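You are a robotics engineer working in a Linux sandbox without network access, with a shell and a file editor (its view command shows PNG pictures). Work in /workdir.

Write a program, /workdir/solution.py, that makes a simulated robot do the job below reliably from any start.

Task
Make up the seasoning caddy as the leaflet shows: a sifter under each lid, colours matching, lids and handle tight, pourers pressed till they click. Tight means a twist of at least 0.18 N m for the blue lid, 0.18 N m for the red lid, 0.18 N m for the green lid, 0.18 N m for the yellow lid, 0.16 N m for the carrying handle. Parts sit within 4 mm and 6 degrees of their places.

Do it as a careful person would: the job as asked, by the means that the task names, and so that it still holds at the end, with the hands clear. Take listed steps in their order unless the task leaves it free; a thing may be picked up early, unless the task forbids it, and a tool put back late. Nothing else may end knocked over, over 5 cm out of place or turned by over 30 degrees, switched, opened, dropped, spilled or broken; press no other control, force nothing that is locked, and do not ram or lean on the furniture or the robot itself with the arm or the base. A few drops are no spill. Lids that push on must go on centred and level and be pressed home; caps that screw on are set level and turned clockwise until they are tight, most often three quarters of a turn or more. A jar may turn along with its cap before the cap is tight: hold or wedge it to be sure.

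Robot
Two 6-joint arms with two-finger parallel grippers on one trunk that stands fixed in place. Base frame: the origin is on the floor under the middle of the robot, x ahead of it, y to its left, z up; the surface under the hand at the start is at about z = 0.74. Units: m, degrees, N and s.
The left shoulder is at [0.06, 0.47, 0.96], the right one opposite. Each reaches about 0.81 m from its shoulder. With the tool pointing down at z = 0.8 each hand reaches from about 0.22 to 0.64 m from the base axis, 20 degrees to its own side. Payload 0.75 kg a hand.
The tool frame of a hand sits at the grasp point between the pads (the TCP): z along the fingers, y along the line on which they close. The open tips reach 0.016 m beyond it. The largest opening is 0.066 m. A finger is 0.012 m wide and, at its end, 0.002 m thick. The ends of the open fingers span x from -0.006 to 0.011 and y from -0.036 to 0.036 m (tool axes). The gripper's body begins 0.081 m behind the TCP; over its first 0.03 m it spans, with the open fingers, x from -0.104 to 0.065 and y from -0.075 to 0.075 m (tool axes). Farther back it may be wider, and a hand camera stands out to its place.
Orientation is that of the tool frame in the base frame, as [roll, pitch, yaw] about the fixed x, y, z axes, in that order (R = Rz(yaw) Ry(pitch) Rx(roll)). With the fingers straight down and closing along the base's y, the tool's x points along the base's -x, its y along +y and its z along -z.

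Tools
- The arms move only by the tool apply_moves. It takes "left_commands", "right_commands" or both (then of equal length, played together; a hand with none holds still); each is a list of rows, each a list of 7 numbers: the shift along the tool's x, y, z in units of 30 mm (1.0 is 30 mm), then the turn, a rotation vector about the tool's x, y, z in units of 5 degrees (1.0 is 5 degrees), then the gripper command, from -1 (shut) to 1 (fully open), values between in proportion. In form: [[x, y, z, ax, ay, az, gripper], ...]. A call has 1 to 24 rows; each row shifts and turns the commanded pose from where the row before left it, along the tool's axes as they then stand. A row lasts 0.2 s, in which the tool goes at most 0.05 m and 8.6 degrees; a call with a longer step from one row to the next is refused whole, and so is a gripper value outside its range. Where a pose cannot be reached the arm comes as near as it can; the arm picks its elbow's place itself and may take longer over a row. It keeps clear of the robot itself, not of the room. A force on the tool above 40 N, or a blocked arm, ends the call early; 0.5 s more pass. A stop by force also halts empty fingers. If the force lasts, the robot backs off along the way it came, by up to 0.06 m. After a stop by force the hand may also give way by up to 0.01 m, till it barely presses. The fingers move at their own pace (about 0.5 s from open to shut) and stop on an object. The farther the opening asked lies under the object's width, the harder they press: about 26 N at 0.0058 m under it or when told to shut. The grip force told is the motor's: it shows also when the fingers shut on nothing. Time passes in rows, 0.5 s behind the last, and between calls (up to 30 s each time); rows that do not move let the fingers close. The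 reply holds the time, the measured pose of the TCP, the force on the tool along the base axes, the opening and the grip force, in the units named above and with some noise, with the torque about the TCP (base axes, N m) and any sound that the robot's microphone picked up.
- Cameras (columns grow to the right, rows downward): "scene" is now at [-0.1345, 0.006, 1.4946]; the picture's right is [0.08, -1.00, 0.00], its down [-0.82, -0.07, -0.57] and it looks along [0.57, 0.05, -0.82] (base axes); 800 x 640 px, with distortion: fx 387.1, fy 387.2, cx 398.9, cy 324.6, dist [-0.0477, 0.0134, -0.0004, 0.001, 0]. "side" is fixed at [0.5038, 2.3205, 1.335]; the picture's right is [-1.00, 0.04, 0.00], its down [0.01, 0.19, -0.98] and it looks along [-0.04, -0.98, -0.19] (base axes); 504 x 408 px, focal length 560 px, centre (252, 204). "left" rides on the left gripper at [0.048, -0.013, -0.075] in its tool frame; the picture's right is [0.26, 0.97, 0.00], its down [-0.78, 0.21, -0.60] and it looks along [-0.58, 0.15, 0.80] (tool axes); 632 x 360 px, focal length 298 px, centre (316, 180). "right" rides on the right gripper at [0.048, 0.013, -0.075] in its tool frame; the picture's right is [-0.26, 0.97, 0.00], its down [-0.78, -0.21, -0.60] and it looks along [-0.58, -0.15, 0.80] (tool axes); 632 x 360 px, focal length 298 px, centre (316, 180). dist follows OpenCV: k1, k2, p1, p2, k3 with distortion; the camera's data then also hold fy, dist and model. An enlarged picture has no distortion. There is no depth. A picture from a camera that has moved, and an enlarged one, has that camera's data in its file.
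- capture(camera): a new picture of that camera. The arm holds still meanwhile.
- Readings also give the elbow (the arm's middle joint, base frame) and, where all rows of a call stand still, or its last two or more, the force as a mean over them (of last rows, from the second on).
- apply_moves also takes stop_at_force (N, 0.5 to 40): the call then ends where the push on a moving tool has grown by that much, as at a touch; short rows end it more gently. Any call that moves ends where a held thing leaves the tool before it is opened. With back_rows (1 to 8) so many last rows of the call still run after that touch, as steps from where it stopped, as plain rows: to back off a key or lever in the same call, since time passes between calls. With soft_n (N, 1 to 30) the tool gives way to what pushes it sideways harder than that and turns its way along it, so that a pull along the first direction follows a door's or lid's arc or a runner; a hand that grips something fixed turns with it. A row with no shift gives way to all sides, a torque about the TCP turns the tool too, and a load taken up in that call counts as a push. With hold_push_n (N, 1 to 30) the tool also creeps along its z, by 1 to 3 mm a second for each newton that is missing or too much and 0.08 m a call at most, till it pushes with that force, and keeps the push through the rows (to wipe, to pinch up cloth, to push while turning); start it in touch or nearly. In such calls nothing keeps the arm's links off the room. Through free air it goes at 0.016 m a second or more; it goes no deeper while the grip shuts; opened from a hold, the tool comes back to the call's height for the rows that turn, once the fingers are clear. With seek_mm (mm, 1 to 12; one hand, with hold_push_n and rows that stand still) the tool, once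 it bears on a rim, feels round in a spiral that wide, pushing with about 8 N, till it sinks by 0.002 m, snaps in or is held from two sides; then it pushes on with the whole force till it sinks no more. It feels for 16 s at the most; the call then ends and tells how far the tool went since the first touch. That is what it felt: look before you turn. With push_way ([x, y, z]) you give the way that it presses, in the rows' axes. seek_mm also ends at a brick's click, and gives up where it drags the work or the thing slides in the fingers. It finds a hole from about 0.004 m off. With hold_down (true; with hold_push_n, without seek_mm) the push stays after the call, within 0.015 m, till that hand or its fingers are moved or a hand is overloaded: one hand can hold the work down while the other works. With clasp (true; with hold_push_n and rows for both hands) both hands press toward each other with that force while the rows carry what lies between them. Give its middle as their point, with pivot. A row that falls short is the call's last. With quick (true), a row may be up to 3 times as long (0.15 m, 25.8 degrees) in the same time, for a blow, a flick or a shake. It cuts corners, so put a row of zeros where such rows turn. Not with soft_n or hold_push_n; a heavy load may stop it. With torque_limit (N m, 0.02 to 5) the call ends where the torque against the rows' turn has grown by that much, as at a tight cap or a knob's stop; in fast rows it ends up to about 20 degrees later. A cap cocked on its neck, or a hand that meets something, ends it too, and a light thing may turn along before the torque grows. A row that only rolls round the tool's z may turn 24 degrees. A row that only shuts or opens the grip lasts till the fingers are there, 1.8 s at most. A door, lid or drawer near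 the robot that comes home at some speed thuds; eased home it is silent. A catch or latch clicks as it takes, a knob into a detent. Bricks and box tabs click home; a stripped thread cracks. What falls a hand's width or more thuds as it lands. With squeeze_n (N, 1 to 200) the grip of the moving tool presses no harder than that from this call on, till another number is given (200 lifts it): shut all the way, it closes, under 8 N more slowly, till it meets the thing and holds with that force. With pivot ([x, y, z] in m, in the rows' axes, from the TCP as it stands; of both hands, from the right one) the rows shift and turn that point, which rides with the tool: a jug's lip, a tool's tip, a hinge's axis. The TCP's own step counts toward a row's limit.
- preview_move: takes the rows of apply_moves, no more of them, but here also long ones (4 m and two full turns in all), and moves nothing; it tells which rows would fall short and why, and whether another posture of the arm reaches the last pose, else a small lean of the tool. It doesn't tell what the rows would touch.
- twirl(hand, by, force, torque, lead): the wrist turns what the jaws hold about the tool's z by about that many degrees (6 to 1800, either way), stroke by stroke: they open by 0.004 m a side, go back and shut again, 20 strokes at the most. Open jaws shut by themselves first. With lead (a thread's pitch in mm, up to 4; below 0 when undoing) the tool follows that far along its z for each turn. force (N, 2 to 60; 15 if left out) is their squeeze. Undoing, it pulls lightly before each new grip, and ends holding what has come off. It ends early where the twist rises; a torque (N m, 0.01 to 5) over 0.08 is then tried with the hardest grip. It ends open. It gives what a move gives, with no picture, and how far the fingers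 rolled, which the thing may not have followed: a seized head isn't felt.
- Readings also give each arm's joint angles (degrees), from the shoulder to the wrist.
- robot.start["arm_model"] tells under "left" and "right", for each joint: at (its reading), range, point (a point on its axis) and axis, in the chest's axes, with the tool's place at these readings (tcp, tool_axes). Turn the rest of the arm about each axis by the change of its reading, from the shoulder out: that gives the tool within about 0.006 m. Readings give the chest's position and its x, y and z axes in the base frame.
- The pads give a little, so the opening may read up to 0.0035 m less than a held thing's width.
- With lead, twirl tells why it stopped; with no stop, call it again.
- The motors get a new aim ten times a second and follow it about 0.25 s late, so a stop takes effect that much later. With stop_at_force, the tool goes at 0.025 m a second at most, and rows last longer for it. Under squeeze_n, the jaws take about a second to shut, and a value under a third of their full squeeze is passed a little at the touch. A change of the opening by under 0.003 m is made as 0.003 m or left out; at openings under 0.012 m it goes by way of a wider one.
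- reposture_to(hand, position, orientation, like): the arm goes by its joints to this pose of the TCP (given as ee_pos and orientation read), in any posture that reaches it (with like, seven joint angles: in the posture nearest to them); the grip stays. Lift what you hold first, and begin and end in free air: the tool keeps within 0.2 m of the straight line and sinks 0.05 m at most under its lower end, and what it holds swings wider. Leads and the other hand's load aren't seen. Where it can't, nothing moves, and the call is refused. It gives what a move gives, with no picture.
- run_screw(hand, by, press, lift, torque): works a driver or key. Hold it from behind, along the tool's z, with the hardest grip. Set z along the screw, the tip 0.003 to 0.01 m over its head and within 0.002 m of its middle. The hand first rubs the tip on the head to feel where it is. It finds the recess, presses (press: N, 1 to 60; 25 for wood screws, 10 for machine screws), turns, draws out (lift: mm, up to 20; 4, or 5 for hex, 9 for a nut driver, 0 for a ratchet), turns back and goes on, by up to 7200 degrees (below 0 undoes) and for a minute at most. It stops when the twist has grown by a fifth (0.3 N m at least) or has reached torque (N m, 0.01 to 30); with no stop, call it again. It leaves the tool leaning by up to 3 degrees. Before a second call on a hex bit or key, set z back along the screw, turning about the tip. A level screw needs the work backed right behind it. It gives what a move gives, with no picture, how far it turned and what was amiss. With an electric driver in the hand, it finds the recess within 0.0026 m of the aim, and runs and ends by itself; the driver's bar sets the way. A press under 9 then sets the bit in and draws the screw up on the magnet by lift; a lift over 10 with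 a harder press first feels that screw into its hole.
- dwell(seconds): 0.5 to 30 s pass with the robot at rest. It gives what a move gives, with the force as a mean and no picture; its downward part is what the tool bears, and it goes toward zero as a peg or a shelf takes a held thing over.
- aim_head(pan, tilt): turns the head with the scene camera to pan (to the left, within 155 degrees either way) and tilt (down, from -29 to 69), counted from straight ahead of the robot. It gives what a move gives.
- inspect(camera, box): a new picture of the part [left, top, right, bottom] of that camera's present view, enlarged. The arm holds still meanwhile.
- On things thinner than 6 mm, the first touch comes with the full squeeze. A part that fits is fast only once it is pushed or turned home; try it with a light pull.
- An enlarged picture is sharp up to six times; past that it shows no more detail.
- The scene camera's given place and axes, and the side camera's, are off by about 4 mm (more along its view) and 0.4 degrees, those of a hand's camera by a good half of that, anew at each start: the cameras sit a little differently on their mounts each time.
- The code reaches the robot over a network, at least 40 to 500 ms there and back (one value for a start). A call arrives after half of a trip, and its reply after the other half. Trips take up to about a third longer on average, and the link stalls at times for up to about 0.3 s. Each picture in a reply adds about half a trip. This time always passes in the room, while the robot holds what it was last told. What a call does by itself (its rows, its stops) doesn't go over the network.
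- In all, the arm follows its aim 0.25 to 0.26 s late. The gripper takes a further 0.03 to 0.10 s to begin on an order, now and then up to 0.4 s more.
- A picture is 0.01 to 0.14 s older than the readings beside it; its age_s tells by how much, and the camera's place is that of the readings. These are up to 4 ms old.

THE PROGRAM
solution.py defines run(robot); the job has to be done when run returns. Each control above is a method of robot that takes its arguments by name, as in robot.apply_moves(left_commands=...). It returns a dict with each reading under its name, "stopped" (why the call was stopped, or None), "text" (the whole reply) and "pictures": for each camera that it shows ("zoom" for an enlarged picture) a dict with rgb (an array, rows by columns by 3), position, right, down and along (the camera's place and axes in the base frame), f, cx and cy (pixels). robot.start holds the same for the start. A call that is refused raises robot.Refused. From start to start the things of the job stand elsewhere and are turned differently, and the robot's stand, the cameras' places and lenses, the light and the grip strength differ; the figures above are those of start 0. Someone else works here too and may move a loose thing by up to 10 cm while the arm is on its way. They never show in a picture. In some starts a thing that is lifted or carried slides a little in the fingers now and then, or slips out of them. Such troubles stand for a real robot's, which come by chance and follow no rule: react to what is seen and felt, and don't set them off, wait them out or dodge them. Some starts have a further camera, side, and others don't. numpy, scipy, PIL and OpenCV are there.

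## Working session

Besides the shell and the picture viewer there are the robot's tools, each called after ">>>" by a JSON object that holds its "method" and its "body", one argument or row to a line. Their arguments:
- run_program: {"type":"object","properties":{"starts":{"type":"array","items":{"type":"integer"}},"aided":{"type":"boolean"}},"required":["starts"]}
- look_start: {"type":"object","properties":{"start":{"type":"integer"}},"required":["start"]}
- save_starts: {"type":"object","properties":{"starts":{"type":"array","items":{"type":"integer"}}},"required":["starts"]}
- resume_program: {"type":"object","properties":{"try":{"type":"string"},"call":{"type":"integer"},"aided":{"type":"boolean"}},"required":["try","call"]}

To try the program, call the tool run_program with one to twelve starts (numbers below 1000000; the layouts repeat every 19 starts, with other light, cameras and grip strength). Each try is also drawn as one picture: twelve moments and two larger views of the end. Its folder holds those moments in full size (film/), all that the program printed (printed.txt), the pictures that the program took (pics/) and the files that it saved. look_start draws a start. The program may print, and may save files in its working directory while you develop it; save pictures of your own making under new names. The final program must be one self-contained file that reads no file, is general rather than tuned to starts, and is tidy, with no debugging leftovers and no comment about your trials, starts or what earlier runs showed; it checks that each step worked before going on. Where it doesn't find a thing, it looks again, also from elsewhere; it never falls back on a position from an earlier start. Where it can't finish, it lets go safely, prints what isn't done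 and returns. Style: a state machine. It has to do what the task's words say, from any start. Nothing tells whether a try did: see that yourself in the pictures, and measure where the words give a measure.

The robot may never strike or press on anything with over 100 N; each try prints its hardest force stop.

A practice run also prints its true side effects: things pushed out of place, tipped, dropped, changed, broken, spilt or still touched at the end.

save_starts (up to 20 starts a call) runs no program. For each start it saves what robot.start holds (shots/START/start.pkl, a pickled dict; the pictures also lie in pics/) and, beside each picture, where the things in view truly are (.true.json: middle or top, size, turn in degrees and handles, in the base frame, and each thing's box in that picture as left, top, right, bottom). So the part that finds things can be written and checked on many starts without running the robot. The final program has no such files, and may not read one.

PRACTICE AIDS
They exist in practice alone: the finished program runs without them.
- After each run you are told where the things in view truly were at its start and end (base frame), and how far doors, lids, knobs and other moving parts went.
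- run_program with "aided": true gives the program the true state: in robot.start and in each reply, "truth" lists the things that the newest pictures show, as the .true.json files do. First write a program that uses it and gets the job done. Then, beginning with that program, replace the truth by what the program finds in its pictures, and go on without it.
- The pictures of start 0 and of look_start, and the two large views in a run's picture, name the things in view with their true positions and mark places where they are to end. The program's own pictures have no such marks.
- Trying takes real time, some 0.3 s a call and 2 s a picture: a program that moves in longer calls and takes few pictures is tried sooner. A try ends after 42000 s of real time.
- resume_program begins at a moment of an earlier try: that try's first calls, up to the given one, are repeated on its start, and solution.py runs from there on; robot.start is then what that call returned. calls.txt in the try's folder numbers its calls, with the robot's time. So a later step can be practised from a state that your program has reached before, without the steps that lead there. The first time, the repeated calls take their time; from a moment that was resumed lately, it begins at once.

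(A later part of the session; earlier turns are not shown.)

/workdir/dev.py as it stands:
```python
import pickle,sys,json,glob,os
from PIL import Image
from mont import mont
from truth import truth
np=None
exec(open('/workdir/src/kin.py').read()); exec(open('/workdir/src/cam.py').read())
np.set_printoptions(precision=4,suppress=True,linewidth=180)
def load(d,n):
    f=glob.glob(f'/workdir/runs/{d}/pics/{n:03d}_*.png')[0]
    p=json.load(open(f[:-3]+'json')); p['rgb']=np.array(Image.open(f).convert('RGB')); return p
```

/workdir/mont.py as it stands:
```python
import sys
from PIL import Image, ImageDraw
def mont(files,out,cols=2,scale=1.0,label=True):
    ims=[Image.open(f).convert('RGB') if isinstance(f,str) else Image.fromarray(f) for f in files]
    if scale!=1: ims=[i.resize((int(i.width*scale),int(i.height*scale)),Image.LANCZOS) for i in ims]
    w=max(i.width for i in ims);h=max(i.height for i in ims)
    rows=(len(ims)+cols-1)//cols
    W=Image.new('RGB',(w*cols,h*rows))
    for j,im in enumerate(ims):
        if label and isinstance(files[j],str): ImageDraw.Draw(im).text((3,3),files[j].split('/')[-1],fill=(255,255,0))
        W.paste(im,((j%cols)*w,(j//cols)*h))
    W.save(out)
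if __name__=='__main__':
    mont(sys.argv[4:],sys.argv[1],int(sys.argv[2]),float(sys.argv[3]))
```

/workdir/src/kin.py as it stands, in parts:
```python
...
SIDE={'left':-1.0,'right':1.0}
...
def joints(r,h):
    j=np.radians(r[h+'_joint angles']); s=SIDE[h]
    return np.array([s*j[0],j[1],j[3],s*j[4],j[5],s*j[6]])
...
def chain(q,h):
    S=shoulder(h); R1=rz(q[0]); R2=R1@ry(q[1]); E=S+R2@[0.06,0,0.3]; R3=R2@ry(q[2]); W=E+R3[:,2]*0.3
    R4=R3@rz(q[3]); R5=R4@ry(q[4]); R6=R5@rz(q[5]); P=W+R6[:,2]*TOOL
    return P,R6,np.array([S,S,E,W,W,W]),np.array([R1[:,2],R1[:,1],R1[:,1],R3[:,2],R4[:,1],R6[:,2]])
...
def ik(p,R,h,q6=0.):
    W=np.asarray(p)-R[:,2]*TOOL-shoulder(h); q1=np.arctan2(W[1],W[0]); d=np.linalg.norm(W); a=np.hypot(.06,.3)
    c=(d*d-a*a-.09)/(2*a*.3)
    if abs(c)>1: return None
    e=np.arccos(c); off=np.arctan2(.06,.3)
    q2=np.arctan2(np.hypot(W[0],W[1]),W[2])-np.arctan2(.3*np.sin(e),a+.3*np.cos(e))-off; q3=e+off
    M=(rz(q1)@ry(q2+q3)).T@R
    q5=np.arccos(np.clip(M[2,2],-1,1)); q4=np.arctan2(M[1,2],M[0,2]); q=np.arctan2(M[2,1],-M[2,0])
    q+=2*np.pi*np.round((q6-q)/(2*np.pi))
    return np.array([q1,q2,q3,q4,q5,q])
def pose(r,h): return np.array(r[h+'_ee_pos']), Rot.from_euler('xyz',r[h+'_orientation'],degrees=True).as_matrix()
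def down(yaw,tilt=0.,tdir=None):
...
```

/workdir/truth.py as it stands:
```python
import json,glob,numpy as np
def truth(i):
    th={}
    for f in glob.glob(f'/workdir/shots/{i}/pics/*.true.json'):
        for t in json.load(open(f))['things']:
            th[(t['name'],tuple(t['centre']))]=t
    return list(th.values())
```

```bash
cd /workdir; sed -i 's/\[0.06,0,0.3\]/[0.05955,0,0.3]/; s/np.hypot(.06,.3)/np.hypot(.05955,.3)/; s/np.arctan2(.06,.3)/np.arctan2(.05955,.3)/' src/kin.py; cat > tmp/t.py <<'EOF'
import sys;sys.path.insert(0,'/workdir')
from dev import *
from scipy.optimize import least_squares
def basis(q):
    P,R,pts,ax=chain(q,'left');S,E,W=pts[0],pts[2],pts[3]
    B=np.zeros((6,4))
    for k,(v,last) in enumerate([(E-S,1),(W-E,2),(R[:,2],5),(R[:,0],5)]):
        for j in range(1,last+1): B[j,k]=ax[j]@np.cross(v,[0,0,9.81])
    return B
def tau(f):
    P,R,pts,ax=chain(f['q'],f['h']);return np.r_[np.cross(ax[:3],pts[3]-pts[:3])@f['F'],ax[3:]@f['Tq']]
for st in (0,8,13):
  L=pickle.load(open(f'runs/004_start{st}/log.pkl','rb'))[2:]
  for h in SIDE:
    E=[];Bs=[];T=[];dk=[]
    for x in L:
        if x[0]!=h: continue
        q0=joints(x[1],h);q=ik(*pose(x[1],h),h,q0[5]);qc=ik(x[3],x[4],h,q0[5]);E.append(qc-q);Bs.append(basis(q));dk.append(q-q0)
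        T.append(tau(dict(q=q,h=h,F=x[1][h+'_mean force'],Tq=x[1][h+'_ft_torque'])))
    E=np.degrees(E);Bs=np.array(Bs);T=np.array(T)
    print(st,h,'ik-read',np.degrees(dk).mean(0).round(2),np.degrees(dk).std(0).round(2))
    for j in range(6):
        cols=[[],[0,1,2],[1,2],[2,3],[2,3],[]][j]
        X=np.c_[-T[:,j],Bs[:,j][:,cols]];c,*_=np.linalg.lstsq(X,E[:,j],rcond=1e-6)
        print('   ',j,'K %.0f'%(57.3/c[0]),c[1:].round(3),'res %.2f'%(X@c-E[:,j]).std(),'play',np.percentile(E[:,j]-X[:,1:]@c[1:],[5,20,80,95]).round(2))
EOF
python3 tmp/t.py | head -28
```

```text
0 left ik-read [-0.    0.01  0.03 -0.01 -0.05 -0.04] [0.03 0.05 0.09 0.07 0.06 0.06]
    0 K 68 [] res 0.12 play [-0.34 -0.24  0.27  0.36]
    1 K 140 [ 0.2    0.222 -0.017] res 0.17 play [-1.08 -0.92  0.56  0.93]
    2 K 147 [ 0.197 -0.008] res 0.41 play [-1.01 -0.44  0.46  0.62]
    3 K 158 [ 0.076 -0.005] res 0.13 play [-0.22 -0.11  0.13  0.18]
    4 K 656 [ 0.02  -0.008] res 0.26 play [-0.32 -0.21  0.19  0.43]
    5 K 19 [] res 0.21 play [-0.57 -0.45  0.38  0.62]
0 right ik-read [-0.01 -0.01  0.05 -0.01 -0.06  0.05] [0.04 0.06 0.11 0.07 0.09 0.07]
    0 K 79 [] res 0.12 play [-0.32 -0.22  0.24  0.3 ]
    1 K 153 [ 0.07   0.308 -0.006] res 0.13 play [-1.01 -0.89  0.51  0.67]
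    2 K 131 [0.202 0.012] res 0.25 play [-0.7  -0.44  0.47  0.58]
    3 K 68 [ 0.073 -0.007] res 0.14 play [-0.24 -0.11  0.08  0.3 ]
    4 K 124 [0.023 0.002] res 0.20 play [-0.31 -0.13  0.2   0.33]
    5 K 21 [] res 0.21 play [-0.53 -0.32  0.33  0.53]
8 left ik-read [ 0.01 -0.01  0.05 -0.01 -0.07 -0.03] [0.04 0.05 0.09 0.06 0.07 0.06]
    0 K 67 [] res 0.13 play [-0.33 -0.24  0.24  0.34]
    1 K 142 [ 0.203  0.228 -0.016] res 0.12 play [-1.11 -0.87  0.55  0.68]
    2 K 152 [ 0.193 -0.004] res 0.28 play [-0.62 -0.41  0.36  0.52]
    3 K 77 [ 0.064 -0.003] res 0.16 play [-0.22 -0.15  0.2   0.28]
    4 K 121 [ 0.024 -0.006] res 0.19 play [-0.3  -0.13  0.18  0.3 ]
    5 K 19 [] res 0.20 play [-0.54 -0.39  0.36  0.52]
8 right ik-read [-0.01 -0.    0.02 -0.01 -0.03  0.04] [0.03 0.05 0.07 0.06 0.07 0.06]
    0 K 74 [] res 0.11 play [-0.32 -0.27  0.24  0.3 ]
    1 K 144 [0.172 0.221 0.005] res 0.14 play [-1.12 -0.96  0.53  0.64]
    2 K 130 [ 0.217 -0.005] res 0.31 play [-0.66 -0.43  0.48  0.63]
    3 K 117 [ 0.069 -0.005] res 0.10 play [-0.14 -0.08  0.13  0.19]
    4 K -962 [ 0.034 -0.001] res 0.24 play [-0.32 -0.14  0.22  0.33]
    5 K 17 [] res 0.14 play [-0.38 -0.32  0.3   0.49]
```

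```bash
cd /workdir; mkdir -p old; mv src/* old/; sed -i 's#/workdir/src/kin.py#/workdir/old/kin.py#; s#/workdir/src/cam.py#/workdir/old/cam.py#' dev.py
cat > src/00_head.py <<'EOF'
"""Makes up the seasoning caddy in the order of its leaflet.

Lengths are in metres and angles in radians unless a name says otherwise.
"""
import copy
import itertools

import cv2
import numpy as np
from scipy.spatial.transform import Rotation

DEG = np.pi / 180
UP = np.array([0.0, 0.0, 1.0])
TABLE = 0.74


class Trouble(Exception):
    """A step did not work out; the message says what was seen or felt."""


EOF
cat > src/10_geom.py <<'EOF'
# ---------------------------------------------------------------- geometry

def rot_x(a):
    c, s = np.cos(a), np.sin(a)
    return np.array([[1.0, 0, 0], [0, c, -s], [0, s, c]])


def rot_y(a):
    c, s = np.cos(a), np.sin(a)
    return np.array([[c, 0, s], [0, 1.0, 0], [-s, 0, c]])


def rot_z(a):
    c, s = np.cos(a), np.sin(a)
    return np.array([[c, -s, 0], [s, c, 0], [0, 0, 1.0]])


def rot(vector):
    return cv2.Rodrigues(np.asarray(vector, float))[0]


def rot_vector(R):
    return Rotation.from_matrix(R).as_rotvec()


def norm(v):
    return np.linalg.norm(v, axis=-1)


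def unit(v):
    v = np.asarray(v, float)
    return v / np.maximum(norm(v), 1e-12)[..., None]


def wrap(a):
    return (a + np.pi) % (2 * np.pi) - np.pi


def bearing(v):
    return np.arctan2(v[1], v[0])


def heading(a):
    """Level unit vectors at the bearings a."""
    a = np.asarray(a, float)
    return np.stack([np.cos(a), np.sin(a), 0 * a], -1)


def at_height(p, z):
    return np.array([p[0], p[1], z])


def between(a, b):
    """The smallest rotation that turns direction a into direction b."""
    axis = np.cross(a, b)
    return rot(unit(axis) * np.arctan2(norm(axis), np.dot(a, b)))


def angle_between(a, b):
    return np.arctan2(norm(np.cross(a, b)), np.dot(a, b))


def hand_axes(yaw, tilt=0.0):
    """Fingers down and leaning by tilt toward the bearing yaw, the hand's camera on the other side."""
    return rot_z(yaw) @ rot_y(np.pi - tilt)


def gauss_newton(residual, x, steps=3, scale=None):
    """Least squares; with scale, its first residuals are weighted down beyond that size.

    residual(x) returns (measured residuals, prior residuals). Returns x and its information matrix.
    """
    x = np.array(x, float)
    for _ in range(steps):
        data, prior = residual(x)
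        r = np.concatenate([data, prior])
        J = np.stack([(np.concatenate(residual(x + 1e-6 * e)) - r) / 1e-6 for e in np.eye(len(x))], 1)
        step = np.zeros(len(x))
        for _ in range(4 if scale else 1):
            w = np.ones(len(r))
            if scale:
                w[:len(data)] = 1 / (1 + ((r + J @ step)[:len(data)] / scale) ** 2)
            info = J.T @ (J * w[:, None]) + 1e-9 * np.eye(len(x))
            step = -np.linalg.solve(info, J.T @ (w * r))
        x += step
    return x, info


EOF
cat > src/20_arm.py <<'EOF'
# ---------------------------------------------------------------- arms

UPPER_ARM = np.array([0.05955, 0.0, 0.3])
FOREARM = 0.3
TOOL = 0.1996
OPEN = 0.066
# The readings hold only while the elbow stays well bent.
JOINT_LOW = np.array([-170, -100, 35, -150, 20, -171]) * DEG
JOINT_HIGH = np.array([170, 64, 165, 150, 121, 171]) * DEG
STIFFNESS = np.array([70.0, 146.0, 140.0, 25.0, 35.0, 18.0])
FRICTION_PLAY = np.array([0.22, 0.70, 0.42, 0.12, 0.18, 0.35]) * DEG
# Calibration: five joint offsets, shift and turn of the base, shift and turn of the camera.
CALIBRATION_SPREAD = np.concatenate([np.array([1, 1, 5, 4, 4]) * DEG, [0.01] * 3, np.array([0.5, 0.5, 2]) * DEG,
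                                     [0.003] * 3, [0.3 * DEG] * 3])


def chain(q):
    """TCP, tool axes, joint points and joint axes, from the shoulder, for the joint angles q."""
    waist = rot_z(q[0])
    upper = waist @ rot_y(q[1])
    fore = upper @ rot_y(q[2])
    elbow = upper @ UPPER_ARM
    wrist = elbow + FOREARM * fore[:, 2]
    rolled = fore @ rot_z(q[3])
    R = rolled @ rot_y(q[4]) @ rot_z(q[5])
    points = np.array([0 * elbow, 0 * elbow, elbow, wrist, wrist, wrist])
    axes = np.array([UP, waist[:, 1], waist[:, 1], fore[:, 2], rolled[:, 1], R[:, 2]])
    return wrist + TOOL * R[:, 2], R, points, axes


def inverse(p, R, roll):
    """Joint angles for a pose from the shoulder, the last one nearest to roll; None if out of reach."""
    wrist = p - TOOL * R[:, 2]
    upper, bend = norm(UPPER_ARM), np.arctan2(UPPER_ARM[0], UPPER_ARM[2])
    c = (wrist @ wrist - upper ** 2 - FOREARM ** 2) / (2 * upper * FOREARM)
    if abs(c) > 1:
        return None
    e = np.arccos(c)
    waist = bearing(wrist)
    shoulder = (np.arctan2(norm(wrist[:2]), wrist[2]) - bend
                - np.arctan2(FOREARM * np.sin(e), upper + FOREARM * np.cos(e)))
    M = (rot_z(waist) @ rot_y(shoulder + e + bend)).T @ R
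    last = roll + wrap(np.arctan2(M[2, 1], -M[2, 0]) - roll)
    return np.array([waist, shoulder, e + bend, np.arctan2(M[1, 2], M[0, 2]), np.arccos(np.clip(M[2, 2], -1, 1)), last])


def wrench_torques(q, force, torque=(0, 0, 0)):
    """The joint torques with which the tool exerts this force and torque at the TCP."""
    p, _, points, axes = chain(q)
    return np.cross(axes, p - points) @ np.asarray(force, float) + axes @ np.asarray(torque, float)


def sag(q):
    """How far each motor's aim must lead its joint to bear the arm's weight."""
    _, R, points, axes = chain(q)
    upper, fore, tool = (axes @ np.cross(v, 9.81 * UP) for v in (points[2], points[3] - points[2], R[:, 2]))
    return np.array([0, 0.2 * upper[1] + 0.225 * fore[1] - 0.2, 0.2 * fore[2], 0.07 * tool[3], 0.025 * tool[4], 0]) * DEG


class Arm:
    """One arm: its calibrated kinematics, and moves that make up for its soft, rubbing joints."""

    def __init__(self, robot, name):
        self.robot, self.name = robot, name
        self.side = 1.0 if name == "right" else -1.0
        model = robot.start["arm_model"][name]
        self.shoulder = np.array(robot.start["chest position"]) + model["point"][1]
        self.calibration = np.zeros(len(CALIBRATION_SPREAD))
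        self.lens = np.array([0.048, 0.013 * self.side, -0.075])
        along = unit([-0.578, -0.155 * self.side, 0.801])
        right = unit(np.cross(along, -UP))
        self.lens_axes = np.stack([right, np.cross(along, right), along], 1) * [-1, -1, 1]
        self.opening = OPEN
        self.load = 0.0
        self.way = np.ones(6)
        self.read(robot.start)
        self.aim = self.q + sag(self.q)

    # -- kinematics

    def read(self, reply):
        get = lambda key: np.array(reply[f"{self.name}_{key}"], float)
        angles = get("joint angles")[[0, 1, 3, 4, 5, 6]] * DEG * [self.side, 1, 1, self.side, 1, self.side]
        R = Rotation.from_euler("xyz", get("orientation"), degrees=True).as_matrix()
        q = inverse(get("ee_pos") - self.shoulder, R, angles[5])
        self.q = angles if q is None or np.abs(q - angles).max() > DEG else q
        self.width, self.grip_force = float(get("grip_width")), float(get("grip_force"))
        self.force, self.torque = get("force"), get("ft_torque")
        self.reply = reply

    def pose(self, q=None, calibration=None):
        """Where the TCP truly is at the joint readings q, and its axes."""
        c = self.calibration if calibration is None else calibration
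        p, R = chain((self.q if q is None else q) + np.r_[0, c[:5]])[:2]
        base = rot(c[8:11])
        return self.shoulder + c[5:8] + base @ p, base @ R

    def mount(self, calibration=None):
        """The camera's place and axes in the tool frame."""
        c = self.calibration if calibration is None else calibration
        return self.lens + c[11:14], self.lens_axes @ rot(c[14:17])

    def camera(self, q=None, calibration=None):
        p, R = self.pose(q, calibration)
        lens, axes = self.mount(calibration)
        return p + R @ lens, R @ axes

    def solve(self, p, R, roll=0.0, margin=0.0):
        """The joint readings that put the TCP truly at this pose, or None."""
        c = self.calibration
        base = rot(c[8:11])
        q = inverse(base.T @ (p - self.shoulder - c[5:8]), base.T @ R, roll + c[4])
        if q is None:
            return None
        q -= np.r_[0, c[:5]]
        return q if np.all(q > JOINT_LOW + margin) and np.all(q < JOINT_HIGH - margin) else None

    def path(self, poses, start=None):
        """Joint readings along a list of poses, or None if one is out of reach."""
        qs = [self.q if start is None else start]
        for p, R in poses:
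            qs.append(self.solve(p, R, qs[-1][5]))
            if qs[-1] is None:
                return None
        return qs[1:]

    # -- moves

    def lead(self, q, force=(0, 0, 0), torque=(0, 0, 0)):
        """How far the aims lead the joints, friction apart, when the tool exerts this force and torque."""
        return sag(q) + wrench_torques(q, np.asarray(force) + 9.81 * self.load * UP, torque) / STIFFNESS

    def send(self, aims, openings=None, **options):
        """Runs the motors' aims through these joint angles, a row each."""
        rows, ends = [], []
        last = self.aim
        for k, aim in enumerate(aims):
            (p0, R0), (p1, R1) = chain(last)[:2], chain(aim)[:2]
            turn = max(norm(rot_vector(R0.T @ R1)), np.abs(aim - last).max() / 2)
            parts = int(max(1, np.ceil(norm(p1 - p0) / 0.045), np.ceil(turn / (8 * DEG))))
            if openings is not None:
                self.opening = openings[k]
            for q in np.linspace(last, aim, parts + 1)[1:]:
                p1, R1 = chain(q)[:2]
                rows.append([*(R0.T @ (p1 - p0) / 0.03), *(rot_vector(R0.T @ R1) / (5 * DEG)),
                             np.clip(2 * self.opening / OPEN - 1, -1, 1)])
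                ends.append(q)
                p0, R0 = p1, R1
            last = aim
        for k in range(0, len(rows), 24):
            commands = {f"{self.name}_commands": np.array(rows[k:k + 24]).tolist()}
            reply = self.robot.apply_moves(**commands, **options)
            self.read(reply)
            self.aim = ends[k:k + 24][-1]
            if reply["stopped"]:
                self.find_aim()
                return reply["stopped"]
        return None

    def find_aim(self):
        """Works out the motors' aims from the force reading, after a call was cut short."""
        _, _, points, axes = chain(self.q)
        torques = np.r_[np.cross(axes[:3], points[3] - points[:3]) @ self.force, axes[3:] @ self.torque]
        self.aim = self.q + sag(self.q) - torques / STIFFNESS

    def follow(self, qs, force=(0, 0, 0), torque=(0, 0, 0), **options):
        """Moves through the joint readings qs, a row each. Returns why it was stopped, or None."""
        aims, last = [], self.q
        for k, q in enumerate(qs):
            ahead = qs[min(k + 1, len(qs) - 1)] - last
            self.way = np.where(np.abs(ahead) > 0.03 * DEG, np.sign(ahead), self.way)
            aims.append(q + self.lead(q, force, torque) + self.way * FRICTION_PLAY)
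            last = q
        return self.send(aims, **options)

    def settle(self, q, within=0.0005, tries=4):
        """Nudges the joints until the TCP rests at the readings q. Returns how far off it stays."""
        goal, goal_R = chain(q)[:2]
        for k in range(tries + 1):
            p, R = chain(self.q)[:2]
            off = norm(p - goal)
            if k == tries or (off < within and norm(rot_vector(R.T @ goal_R)) < within * 1000 * DEG):
                return off
            error = q - self.q
            moving = np.abs(error) > np.array([0.02, 0.02, 0.04, 0.08, 0.06, 0.2]) * DEG
            self.way = np.where(moving, np.sign(error), self.way)
            lead = self.lead(q)
            play = np.maximum(self.way * (self.aim - self.q - lead), FRICTION_PLAY)
            self.send([np.where(moving, q + lead + self.way * play, self.aim)])

    def line(self, p, R=None, step=0.03, turn=6 * DEG):
        """Joint readings along a straight, eased move to this pose, or None."""
        p0, R0 = self.pose()
        vector = np.zeros(3) if R is None else rot_vector(R @ R0.T)
        count = int(max(1, np.ceil(1.3 * norm(p - p0) / step), np.ceil(1.3 * norm(vector) / turn)))
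        return self.path([(p0 + s * (p - p0), rot(s * vector) @ R0) for s in eased(count)])

    def swing(self, q):
        """Goes to the joint readings q by the joints, through free air."""
        aim = q + self.lead(q)
        count = int(max(2, np.ceil(norm(chain(q)[0] - chain(self.q)[0]) / 0.03),
                        np.ceil(np.abs(aim - self.aim).max() / (7 * DEG))))
        return self.follow([self.q + s * (q - self.q) for s in eased(count)])

    def restart(self, q):
        """Goes to q by an absolute order, after which the motors' aims are known exactly."""
        aim = q + self.lead(q)
        p, R = chain(aim)[:2]
        like = np.insert(aim * [self.side, 1, 1, self.side, 1, self.side], 2, 0) / DEG
        self.read(self.robot.reposture_to(
            hand=self.name, position=(p + self.shoulder).tolist(), like=like.tolist(),
            orientation=Rotation.from_matrix(R).as_euler("xyz", degrees=True).tolist()))
        self.aim = aim

    def grip(self, opening, **options):
        return self.send([self.aim], [opening], **options)


def eased(count):
    """Shares of a move after each of its rows, slower at both ends."""
    s = np.arange(1, count + 1) / count
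    return s - 0.6 * np.sin(2 * np.pi * s) / (2 * np.pi) if count > 2 else s


EOF
cat > src/30_view.py <<'EOF'
# ---------------------------------------------------------------- pictures

class View:
    """A picture with its camera's place p and axes R (right, down, along)."""

    def __init__(self, picture, pose=None, gain=(1, 1, 1)):
        self.raw = np.asarray(picture["rgb"])
        self.rgb = self.raw.astype(np.float32) * np.float32(gain)
        self.size = np.array(self.raw.shape[1::-1])
        self.focal = np.array([picture["f"], picture.get("fy", picture["f"])], float)
        self.centre = np.array([picture["cx"], picture["cy"]], float) - 0.5
        self.dist = picture.get("dist")
        u, _, vt = np.linalg.svd(np.array([picture["right"], picture["down"], picture["along"]], float).T)
        self.p, self.R = pose or (np.array(picture["position"], float), u @ vt)
        self.hidden = np.zeros(self.raw.shape[:2], np.float32)

    def moved(self, x, about):
        """The same picture, its camera turned by x[:3] about a point and shifted by x[3:]."""
        view, turn = copy.copy(self), rot(x[:3])
        view.p, view.R = about + turn @ (self.p - about) + x[3:], turn @ self.R
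        return view

    def project(self, points):
        d = (np.asarray(points, float) - self.p) @ self.R
        n = d[..., :2] / np.maximum(d[..., 2:], 1e-3)
        if self.dist is not None:
            k1, k2, p1, p2, k3 = self.dist
            x, y = n[..., 0], n[..., 1]
            r2 = np.minimum(x * x + y * y, 4.0)
            g = 1 + r2 * (k1 + r2 * (k2 + r2 * k3))
            n = np.stack([x * g + 2 * p1 * x * y + p2 * (r2 + 2 * x * x),
                          y * g + 2 * p2 * x * y + p1 * (r2 + 2 * y * y)], -1)
        return n * self.focal + self.centre

    def ray(self, pixels):
        n = (np.asarray(pixels, float) - self.centre) / self.focal
        if self.dist is not None:
            n = cv2.undistortPoints(n.reshape(-1, 1, 2), np.eye(3), np.array(self.dist, float)).reshape(n.shape)
        return np.concatenate([n, np.ones_like(n[..., :1])], -1) @ self.R.T

    def on_level(self, pixels, z):
        """The points at height z that these pixels show."""
        d = self.ray(pixels)
        return self.p + d * ((z - self.p[2]) / d[..., 2])[..., None]

    def scale(self, point):
        """Pixels to the metre at this point."""
        return self.focal[0] / max((point - self.p) @ self.R[:, 2], 0.02)

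    def shows(self, pixels, margin=2):
        inside = np.all((pixels > margin) & (pixels < self.size - 1 - margin), -1)
        return inside & (sample(self.hidden, pixels) < 0.01)

    def hide(self, points, grow=0):
        """Marks what lies behind the convex hull of these points as unseen."""
        pixels = np.clip(self.project(points), -5000, 5000).astype(np.int32)
        hull = cv2.convexHull(pixels)
        cv2.fillConvexPoly(self.hidden, hull, 1.0)
        if grow:
            cv2.polylines(self.hidden, [hull], True, 1.0, 2 * int(grow) + 1)


def sample(image, pixels):
    """The image's values at these pixels, interpolated."""
    pixels = np.asarray(pixels, np.float32)
    shape = pixels.shape[:-1]
    count = int(np.prod(shape))
    flat = np.zeros((-(-max(count, 1) // 1024) * 1024, 2), np.float32)
    flat[:count] = pixels.reshape(-1, 2)
    out = cv2.remap(image, flat.reshape(-1, 1024, 2), None, cv2.INTER_LINEAR, borderMode=cv2.BORDER_REPLICATE)
    return out.reshape(len(flat), -1)[:count].reshape(shape + image.shape[2:])


def blur(image, sigma):
    return cv2.GaussianBlur(image, (0, 0), sigma)


def chroma(rgb):
    """Colour apart from brightness: red against green, and yellow against blue."""
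    r, g, b = np.moveaxis(np.asarray(rgb, np.float32), -1, 0)
    total = r + g + b + 30
    return np.stack([(r - g) / total, (0.5 * (r + g) - b) / total], -1)


def level_grid(low, high, z, cell):
    """Points of a level rectangle, x down its rows and y along them."""
    x, y = np.meshgrid(np.arange(low[0], high[0], cell), np.arange(low[1], high[1], cell), indexing="ij")
    return np.stack([x, y, np.full_like(x, z)], -1)


def trace(view, points, inward, reach, likeness=None, least=5.0):
    """Looks for an edge across each point, within reach pixels.

    inward points to the thing's own side of each edge, and likeness rates colours as the thing's.
    Returns the pixels found, the edges' normals, and which points found one.
    """
    start = view.project(points)
    sight = unit(points - view.p)
    along = unit(view.project(points + 1e-4 * inward[1]) - start)
    normal = along[:, ::-1] * [1, -1]
    normal *= np.where(np.sum((view.project(points + 1e-4 * inward[0]) - start) * normal, 1) < 0, -1, 1)[:, None]
    steps = np.arange(-np.ceil(reach) - 3, np.ceil(reach) + 3.01, 0.5)
    grid = start[:, None] + normal[:, None] * steps[:, None]
    profile = sum(sample(view.rgb, grid + k * along[:, None]) for k in (-1.5, -0.5, 0.5, 1.5)) / 4
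    profile = cv2.GaussianBlur(profile, (7, 1), 1.2, sigmaY=0.01)
    slope = norm(profile[:, 6:-4] - profile[:, 4:-6])
    steps = steps[5:-5]
    score = slope * np.exp(-0.5 * (steps / reach) ** 2)
    if likeness:
        inner, outer = likeness(profile[:, 10:]), likeness(profile[:, :-10])
        score *= inner * (1.2 - outer)
    score[:, [0, -1]] = 0
    score[:, 1:-1] *= (slope[:, 1:-1] >= slope[:, 2:]) & (slope[:, 1:-1] >= slope[:, :-2])
    rows, best = np.arange(len(points)), np.clip(score.argmax(1), 1, len(steps) - 2)
    a, b, c = (slope[rows, best + k] for k in (-1, 0, 1))
    found = start + normal * (steps[best] + 0.25 * (a - c) / np.minimum(a - 2 * b + c, -1e-6))[:, None]
    seen = view.shows(start) & view.shows(found + 2 * normal) & view.shows(found - 2 * normal)
    return found, normal, seen & (score[rows, best] > least), seen


EOF
sed -i '/sight = unit(points - view.p)/d' src/30_view.py
cat > build.py <<'EOF'
import sys,glob
src=''.join(open(f).read() for f in sorted(glob.glob('/workdir/src/*.py')))
for f in sys.argv[1:]: src+='\n\n'+open(f).read()
open('/workdir/solution.py','w').write(src.rstrip()+'\n')
compile(src,'solution.py','exec')
EOF
cat > dv.py <<'EOF'
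import pickle,sys,json,glob,os,time
from PIL import Image
from mont import mont
from truth import truth
for _f in sorted(glob.glob('/workdir/src/*.py')): exec(compile(open(_f).read(),_f,'exec'))
np.set_printoptions(precision=4,suppress=True,linewidth=180)
def load(d,n):
    f=glob.glob(f'/workdir/runs/{d}/pics/{n:03d}_*.png')[0]
    p=json.load(open(f[:-3]+'json')); p['rgb']=np.array(Image.open(f).convert('RGB')); return p
class Fake:
    def __init__(s,start): s.start=start
def start(i): return pickle.load(open(f'/workdir/shots/{i}/start.pkl','rb'))
def dots(im,px,col=(255,0,255),r=0):
    for u in np.asarray(px).reshape(-1,2):
        if np.all(np.abs(u)<5000): cv2.circle(im,(int(round(u[0])),int(round(u[1]))),r,col,-1)
    return im
EOF
python3 -c "
from dv import *
for h in ('left','right'):
  M=[];P=[]
  for i in range(19):
    s=start(i);a=Arm(Fake(s),h);v=View(s['pictures'][h]);p,R=a.pose();M.append(R.T@v.R);P.append(R.T@(v.p-p))
  print(Rotation.from_matrix(M).mean().as_matrix().T,np.mean(P,0));print(a.lens_axes.T,a.shoulder)
"
```

```text
[[ 0.2562  0.9666  0.    ]
 [-0.7756  0.2055 -0.5969]
 [-0.577   0.1529  0.8023]] [ 0.0477 -0.0126 -0.0754]
[[ 0.259   0.9659 -0.    ]
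 [-0.7738  0.2075 -0.5985]
 [-0.5781  0.155   0.8011]] [0.06   0.47   0.9599]
[[-0.256   0.9667  0.0001]
 [-0.7758 -0.2054 -0.5966]
 [-0.5767 -0.1528  0.8025]] [ 0.0477  0.0126 -0.0751]
[[-0.259   0.9659 -0.    ]
 [-0.7738 -0.2075 -0.5985]
 [-0.5781 -0.155   0.8011]] [ 0.06   -0.47    0.9599]
```

```bash
cd /workdir; sed -i 's/self.lens = np.array(\[0.048, 0.013 \* self.side, -0.075\])/self.lens = np.array([0.0477, 0.0126 * self.side, -0.0752])/; s/unit(\[-0.578, -0.155 \* self.side, 0.801\])/unit([-0.5769, -0.1528 * self.side, 0.8024])/' src/20_arm.py
cat > exp/e4.py <<'EOF'
import pickle
def run(robot):
    arms=[Arm(robot,h) for h in ('left','right')]
    for a in arms:
        a.restart(a.solve(np.array([0.22,-0.66*a.side,1.05]),hand_axes(-50*DEG*a.side)))
    robot.aim_head(pan=8,tilt=50)
    r=robot.capture(camera='scene'); v=View(r['pictures']['scene']); out=[r['pictures']['scene']]
    for y in (.45,.08,-.28):
        px=v.project([[x,y+dy,z] for x in (.25,.7) for dy in (-.21,.21) for z in (.74,.8)])
        out.append(robot.inspect(camera='scene',box=[*np.maximum(px.min(0),0).tolist(),*np.minimum(px.max(0),v.size).tolist()])['pictures']['zoom'])
    pickle.dump(out,open('log.pkl','wb'))
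EOF
python3 build.py exp/e4.py
```

```text
(no output)
```

>>> {"method": "run_program", "body": {
  "starts": [3,5,7,14,15,9],
  "aided": true
}}

```text
start 3: the program ran to its end; ended at 10 s after 7 calls; force stops 0; side effects: none; picture: runs/007_start3/film.png
truly, at the start (base frame, m): bamboo caddy middle [0.44, 0.164, 0.761], turned 173.0 degrees; salt jar middle [0.325, 0.402, 0.775], turned 58.0 degrees; sifter middle [0.436, -0.046, 0.749], turned 28.0 degrees; chilli jar middle [0.411, 0.59, 0.779], turned 147.0 degrees; sifter middle [0.398, -0.117, 0.749], turned -90.0 degrees; pepper jar middle [0.393, 0.479, 0.779], turned -57.0 degrees; sifter middle [0.325, -0.148, 0.745], turned -94.0 degrees; cumin jar middle [0.488, 0.575, 0.779], turned -90.0 degrees; sifter middle [0.418, -0.204, 0.749], turned 171.0 degrees; soy cruet middle [0.666, 0.596, 0.792], turned 162.0 degrees; vinegar cruet middle [0.578, 0.575, 0.796], turned -90.0 degrees; toothpick holder middle [0.602, 0.38, 0.774], turned -118.0 degrees; blue lid middle [0.518, -0.069, 0.755], turned -36.0 degrees; red lid middle [0.598, -0.181, 0.755], turned -126.0 degrees; green lid middle [0.488, -0.235, 0.755], turned -90.0 degrees; yellow lid middle [0.488, -0.15, 0.755], turned -90.0 degrees
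truly, at the end (base frame, m): bamboo caddy middle [0.44, 0.164, 0.761], turned 173.0 degrees; salt jar middle [0.325, 0.402, 0.775], turned 58.0 degrees; sifter middle [0.436, -0.046, 0.749], turned 28.0 degrees; chilli jar middle [0.411, 0.59, 0.779], turned 147.0 degrees; sifter middle [0.398, -0.117, 0.749], turned -90.0 degrees; pepper jar middle [0.393, 0.479, 0.779], turned -57.0 degrees; sifter middle [0.325, -0.148, 0.745], turned -94.0 degrees; cumin jar middle [0.488, 0.575, 0.779], turned -90.0 degrees; sifter middle [0.418, -0.204, 0.749], turned 171.0 degrees; soy cruet middle [0.666, 0.596, 0.792], turned 162.0 degrees; vinegar cruet middle [0.578, 0.575, 0.796], turned -90.0 degrees; toothpick holder middle [0.602, 0.38, 0.774], turned -118.0 degrees; blue lid middle [0.518, -0.069, 0.755], turned -36.0 degrees; red lid middle [0.598, -0.181, 0.755], turned -126.0 degrees; green lid middle [0.488, -0.235, 0.755], turned -90.0 degrees; yellow lid middle [0.488, -0.15, 0.755], turned -90.0 degrees

start 5: the program ran to its end; ended at 12 s after 7 calls; force stops 0; side effects: none; picture: runs/007_start5/film.png
truly, at the start (base frame, m): bamboo caddy middle [0.468, 0.01, 0.761], turned -83.0 degrees; salt jar middle [0.405, 0.255, 0.779], turned 111.0 degrees; sifter middle [0.335, -0.212, 0.749], turned -88.0 degrees; chilli jar middle [0.39, 0.347, 0.779], turned -64.0 degrees; sifter middle [0.499, -0.295, 0.749], turned 127.0 degrees; pepper jar middle [0.271, 0.346, 0.775], turned -176.0 degrees; sifter middle [0.314, -0.34, 0.749], turned -178.0 degrees; cumin jar middle [0.333, 0.441, 0.779], turned -159.0 degrees; sifter middle [0.356, -0.411, 0.749], turned 169.0 degrees; soy cruet middle [0.521, 0.404, 0.796], turned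 108.0 degrees; vinegar cruet middle [0.616, 0.459, 0.792], turned 40.0 degrees; toothpick holder middle [0.539, 0.284, 0.774], turned -110.0 degrees; blue lid middle [0.399, -0.237, 0.755], turned -29.0 degrees; red lid middle [0.517, -0.39, 0.755], turned -88.0 degrees; green lid middle [0.423, -0.398, 0.755], turned 129.0 degrees; yellow lid middle [0.429, -0.308, 0.755], turned -88.0 degrees
truly, at the end (base frame, m): bamboo caddy middle [0.468, 0.01, 0.761], turned -83.0 degrees; salt jar middle [0.405, 0.255, 0.779], turned 111.0 degrees; sifter middle [0.335, -0.212, 0.749], turned -88.0 degrees; chilli jar middle [0.39, 0.347, 0.779], turned -64.0 degrees; sifter middle [0.499, -0.295, 0.749], turned 127.0 degrees; pepper jar middle [0.271, 0.346, 0.775], turned -176.0 degrees; sifter middle [0.314, -0.34, 0.749], turned -178.0 degrees; cumin jar middle [0.333, 0.441, 0.779], turned -159.0 degrees; sifter middle [0.356, -0.411, 0.749], turned 169.0 degrees; soy cruet middle [0.521, 0.404, 0.796], turned 108.0 degrees; vinegar cruet middle [0.616, 0.459, 0.792], turned 40.0 degrees; toothpick holder middle [0.539, 0.284, 0.774], turned -110.0 degrees; blue lid middle [0.399, -0.237, 0.755], turned -29.0 degrees; red lid middle [0.517, -0.39, 0.755], turned -88.0 degrees; green lid middle [0.423, -0.398, 0.755], turned 129.0 degrees; yellow lid middle [0.429, -0.308, 0.755], turned -88.0 degrees

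start 7: the program ran to its end; ended at 8 s after 7 calls; force stops 0; side effects: none; picture: runs/007_start7/film.png
truly, at the start (base frame, m): bamboo caddy middle [0.496, 0.026, 0.761], turned 75.0 degrees; salt jar middle [0.535, 0.276, 0.779], turned -168.0 degrees; sifter middle [0.343, -0.161, 0.745], turned -121.0 degrees; chilli jar middle [0.448, 0.425, 0.779], turned -90.0 degrees; sifter middle [0.422, -0.295, 0.749], turned 136.0 degrees; pepper jar middle [0.457, 0.335, 0.779], turned 171.0 degrees; sifter middle [0.645, -0.308, 0.749], turned -98.0 degrees; cumin jar middle [0.538, 0.425, 0.779], turned -90.0 degrees; sifter middle [0.481, -0.249, 0.749], turned -89.0 degrees; soy cruet middle [0.628, 0.34, 0.796], turned -90.0 degrees; vinegar cruet middle [0.608, 0.418, 0.796], turned -142.0 degrees; toothpick holder middle [0.604, 0.274, 0.774], turned -71.0 degrees; blue lid middle [0.538, -0.215, 0.755], turned -90.0 degrees; red lid middle [0.623, -0.385, 0.755], turned -90.0 degrees; green lid middle [0.525, -0.401, 0.755], turned 106.0 degrees; yellow lid middle [0.56, -0.284, 0.755], turned 12.0 degrees
truly, at the end (base frame, m): bamboo caddy middle [0.496, 0.026, 0.761], turned 75.0 degrees; salt jar middle [0.535, 0.276, 0.779], turned -168.0 degrees; sifter middle [0.343, -0.161, 0.745], turned -121.0 degrees; chilli jar middle [0.448, 0.425, 0.779], turned -90.0 degrees; sifter middle [0.422, -0.295, 0.749], turned 136.0 degrees; pepper jar middle [0.457, 0.335, 0.779], turned 171.0 degrees; sifter middle [0.645, -0.308, 0.749], turned -98.0 degrees; cumin jar middle [0.538, 0.425, 0.779], turned -90.0 degrees; sifter middle [0.481, -0.249, 0.749], turned -89.0 degrees; soy cruet middle [0.628, 0.34, 0.796], turned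 -90.0 degrees; vinegar cruet middle [0.608, 0.418, 0.796], turned -142.0 degrees; toothpick holder middle [0.604, 0.274, 0.774], turned -71.0 degrees; blue lid middle [0.538, -0.215, 0.755], turned -90.0 degrees; red lid middle [0.623, -0.385, 0.755], turned -90.0 degrees; green lid middle [0.525, -0.401, 0.755], turned 106.0 degrees; yellow lid middle [0.56, -0.284, 0.755], turned 12.0 degrees

start 14: the program ran to its end; ended at 7 s after 7 calls; force stops 0; side effects: none; picture: runs/007_start14/film.png
truly, at the start (base frame, m): bamboo caddy middle [0.486, 0.068, 0.761], turned -90.0 degrees; salt jar middle [0.516, 0.36, 0.779], turned 77.0 degrees; sifter middle [0.578, -0.184, 0.749], turned 111.0 degrees; chilli jar middle [0.427, 0.488, 0.779], turned 31.0 degrees; sifter middle [0.448, -0.217, 0.749], turned -90.0 degrees; pepper jar middle [0.448, 0.39, 0.779], turned -90.0 degrees; sifter middle [0.442, -0.336, 0.749], turned -165.0 degrees; cumin jar middle [0.542, 0.436, 0.779], turned -2.0 degrees; sifter middle [0.378, -0.331, 0.745], turned -15.0 degrees; soy cruet middle [0.628, 0.39, 0.796], turned -90.0 degrees; vinegar cruet middle [0.613, 0.475, 0.796], turned -163.0 degrees; toothpick holder middle [0.602, 0.324, 0.774], turned 114.0 degrees; blue lid middle [0.508, -0.152, 0.755], turned 12.0 degrees; red lid middle [0.621, -0.29, 0.755], turned -176.0 degrees; green lid middle [0.538, -0.335, 0.755], turned -90.0 degrees; yellow lid middle [0.538, -0.25, 0.755], turned -90.0 degrees
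truly, at the end (base frame, m): bamboo caddy middle [0.486, 0.068, 0.761], turned -90.0 degrees; salt jar middle [0.516, 0.36, 0.779], turned 77.0 degrees; sifter middle [0.578, -0.184, 0.749], turned 111.0 degrees; chilli jar middle [0.427, 0.488, 0.779], turned 31.0 degrees; sifter middle [0.448, -0.217, 0.749], turned -90.0 degrees; pepper jar middle [0.448, 0.39, 0.779], turned -90.0 degrees; sifter middle [0.442, -0.336, 0.749], turned -165.0 degrees; cumin jar middle [0.542, 0.436, 0.779], turned -2.0 degrees; sifter middle [0.378, -0.331, 0.745], turned -15.0 degrees; soy cruet middle [0.628, 0.39, 0.796], turned -90.0 degrees; vinegar cruet middle [0.613, 0.475, 0.796], turned -163.0 degrees; toothpick holder middle [0.602, 0.324, 0.774], turned 114.0 degrees; blue lid middle [0.508, -0.152, 0.755], turned 12.0 degrees; red lid middle [0.621, -0.29, 0.755], turned -176.0 degrees; green lid middle [0.538, -0.335, 0.755], turned -90.0 degrees; yellow lid middle [0.538, -0.25, 0.755], turned -90.0 degrees

start 15: the program ran to its end; ended at 9 s after 7 calls; force stops 0; side effects: none; picture: runs/007_start15/film.png
truly, at the start (base frame, m): bamboo caddy middle [0.494, 0.171, 0.761], turned 8.0 degrees; salt jar middle [0.371, 0.482, 0.775], turned 73.0 degrees; sifter middle [0.409, -0.189, 0.749], turned 126.0 degrees; chilli jar middle [0.448, 0.575, 0.779], turned -90.0 degrees; sifter middle [0.432, -0.12, 0.749], turned -97.0 degrees; pepper jar middle [0.45, 0.473, 0.779], turned 9.0 degrees; sifter middle [0.598, -0.071, 0.749], turned 67.0 degrees; cumin jar middle [0.538, 0.575, 0.779], turned -90.0 degrees; sifter middle [0.416, -0.251, 0.749], turned -97.0 degrees; soy cruet middle [0.605, 0.487, 0.796], turned 2.0 degrees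; vinegar cruet middle [0.628, 0.575, 0.796], turned -90.0 degrees; toothpick holder middle [0.628, 0.405, 0.774], turned -90.0 degrees; blue lid middle [0.505, -0.061, 0.755], turned -7.0 degrees; red lid middle [0.618, -0.274, 0.755], turned 136.0 degrees; green lid middle [0.533, -0.251, 0.755], turned -31.0 degrees; yellow lid middle [0.502, -0.13, 0.755], turned 142.0 degrees
truly, at the end (base frame, m): bamboo caddy middle [0.494, 0.171, 0.761], turned 8.0 degrees; salt jar middle [0.371, 0.482, 0.775], turned 73.0 degrees; sifter middle [0.409, -0.189, 0.749], turned 126.0 degrees; chilli jar middle [0.448, 0.575, 0.779], turned -90.0 degrees; sifter middle [0.432, -0.12, 0.749], turned -97.0 degrees; pepper jar middle [0.45, 0.473, 0.779], turned 9.0 degrees; sifter middle [0.598, -0.071, 0.749], turned 67.0 degrees; cumin jar middle [0.538, 0.575, 0.779], turned -90.0 degrees; sifter middle [0.416, -0.251, 0.749], turned -97.0 degrees; soy cruet middle [0.605, 0.487, 0.796], turned 2.0 degrees; vinegar cruet middle [0.628, 0.575, 0.796], turned -90.0 degrees; toothpick holder middle [0.628, 0.405, 0.774], turned -90.0 degrees; blue lid middle [0.505, -0.061, 0.755], turned -7.0 degrees; red lid middle [0.618, -0.274, 0.755], turned 136.0 degrees; green lid middle [0.533, -0.251, 0.755], turned -31.0 degrees; yellow lid middle [0.502, -0.13, 0.755], turned 142.0 degrees

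start 9: the program ran to its end; ended at 7 s after 7 calls; force stops 0; side effects: none; picture: runs/007_start9/film.png
truly, at the start (base frame, m): bamboo caddy middle [0.508, -0.017, 0.761], turned 170.0 degrees; salt jar middle [0.499, 0.193, 0.779], turned 25.0 degrees; sifter middle [0.42, -0.454, 0.749], turned -119.0 degrees; chilli jar middle [0.522, 0.391, 0.779], turned -170.0 degrees; sifter middle [0.444, -0.258, 0.749], turned -105.0 degrees; pepper jar middle [0.369, 0.409, 0.775], turned 174.0 degrees; sifter middle [0.42, -0.376, 0.749], turned 101.0 degrees; cumin jar middle [0.516, 0.309, 0.779], turned 140.0 degrees; sifter middle [0.599, -0.36, 0.749], turned -86.0 degrees; soy cruet middle [0.641, 0.298, 0.796], turned -33.0 degrees; vinegar cruet middle [0.628, 0.375, 0.796], turned -90.0 degrees; toothpick holder middle [0.642, 0.223, 0.774], turned -162.0 degrees; blue lid middle [0.538, -0.265, 0.755], turned -90.0 degrees; red lid middle [0.623, -0.435, 0.755], turned -90.0 degrees; green lid middle [0.538, -0.435, 0.755], turned -90.0 degrees; yellow lid middle [0.538, -0.35, 0.755], turned -90.0 degrees
truly, at the end (base frame, m): bamboo caddy middle [0.508, -0.017, 0.761], turned 170.0 degrees; salt jar middle [0.499, 0.193, 0.779], turned 25.0 degrees; sifter middle [0.42, -0.454, 0.749], turned -119.0 degrees; chilli jar middle [0.522, 0.391, 0.779], turned -170.0 degrees; sifter middle [0.444, -0.258, 0.749], turned -105.0 degrees; pepper jar middle [0.369, 0.409, 0.775], turned 174.0 degrees; sifter middle [0.42, -0.376, 0.749], turned 101.0 degrees; cumin jar middle [0.516, 0.309, 0.779], turned 140.0 degrees; sifter middle [0.599, -0.36, 0.749], turned -86.0 degrees; soy cruet middle [0.641, 0.298, 0.796], turned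 -33.0 degrees; vinegar cruet middle [0.628, 0.375, 0.796], turned -90.0 degrees; toothpick holder middle [0.642, 0.223, 0.774], turned -162.0 degrees; blue lid middle [0.538, -0.265, 0.755], turned -90.0 degrees; red lid middle [0.623, -0.435, 0.755], turned -90.0 degrees; green lid middle [0.538, -0.435, 0.755], turned -90.0 degrees; yellow lid middle [0.538, -0.35, 0.755], turned -90.0 degrees
```

```bash
cd /workdir; python3 -c "
from dv import *
ims=[]
for i in range(19):
    f=glob.glob(f'runs/007_start{i}/log.pkl')
    v=View(pickle.load(open(f[0],'rb'))[0] if f else start(i)['pictures']['scene'])
    g=level_grid([.2,-.6],[.9,.7],.74,.0025)[::-1,::-1]
    im=np.ascontiguousarray(np.clip(sample(v.rgb,v.project(g))*1.3,0,255).astype(np.uint8))
    for x in np.arange(.3,.9,.1): cv2.line(im,(0,int((.9-x)/.0025)),(520,int((.9-x)/.0025)),(0,255,255) if abs(x-.7)>.01 else (255,0,0),1)
    cv2.line(im,(280,0),(280,280),(0,255,255),1); cv2.putText(im,str(i),(5,20),0,.7,(255,255,0),2)
    ims.append(im)
mont(ims,'tmp/a.png',4,.95)
"
```

```text
(no output)
```

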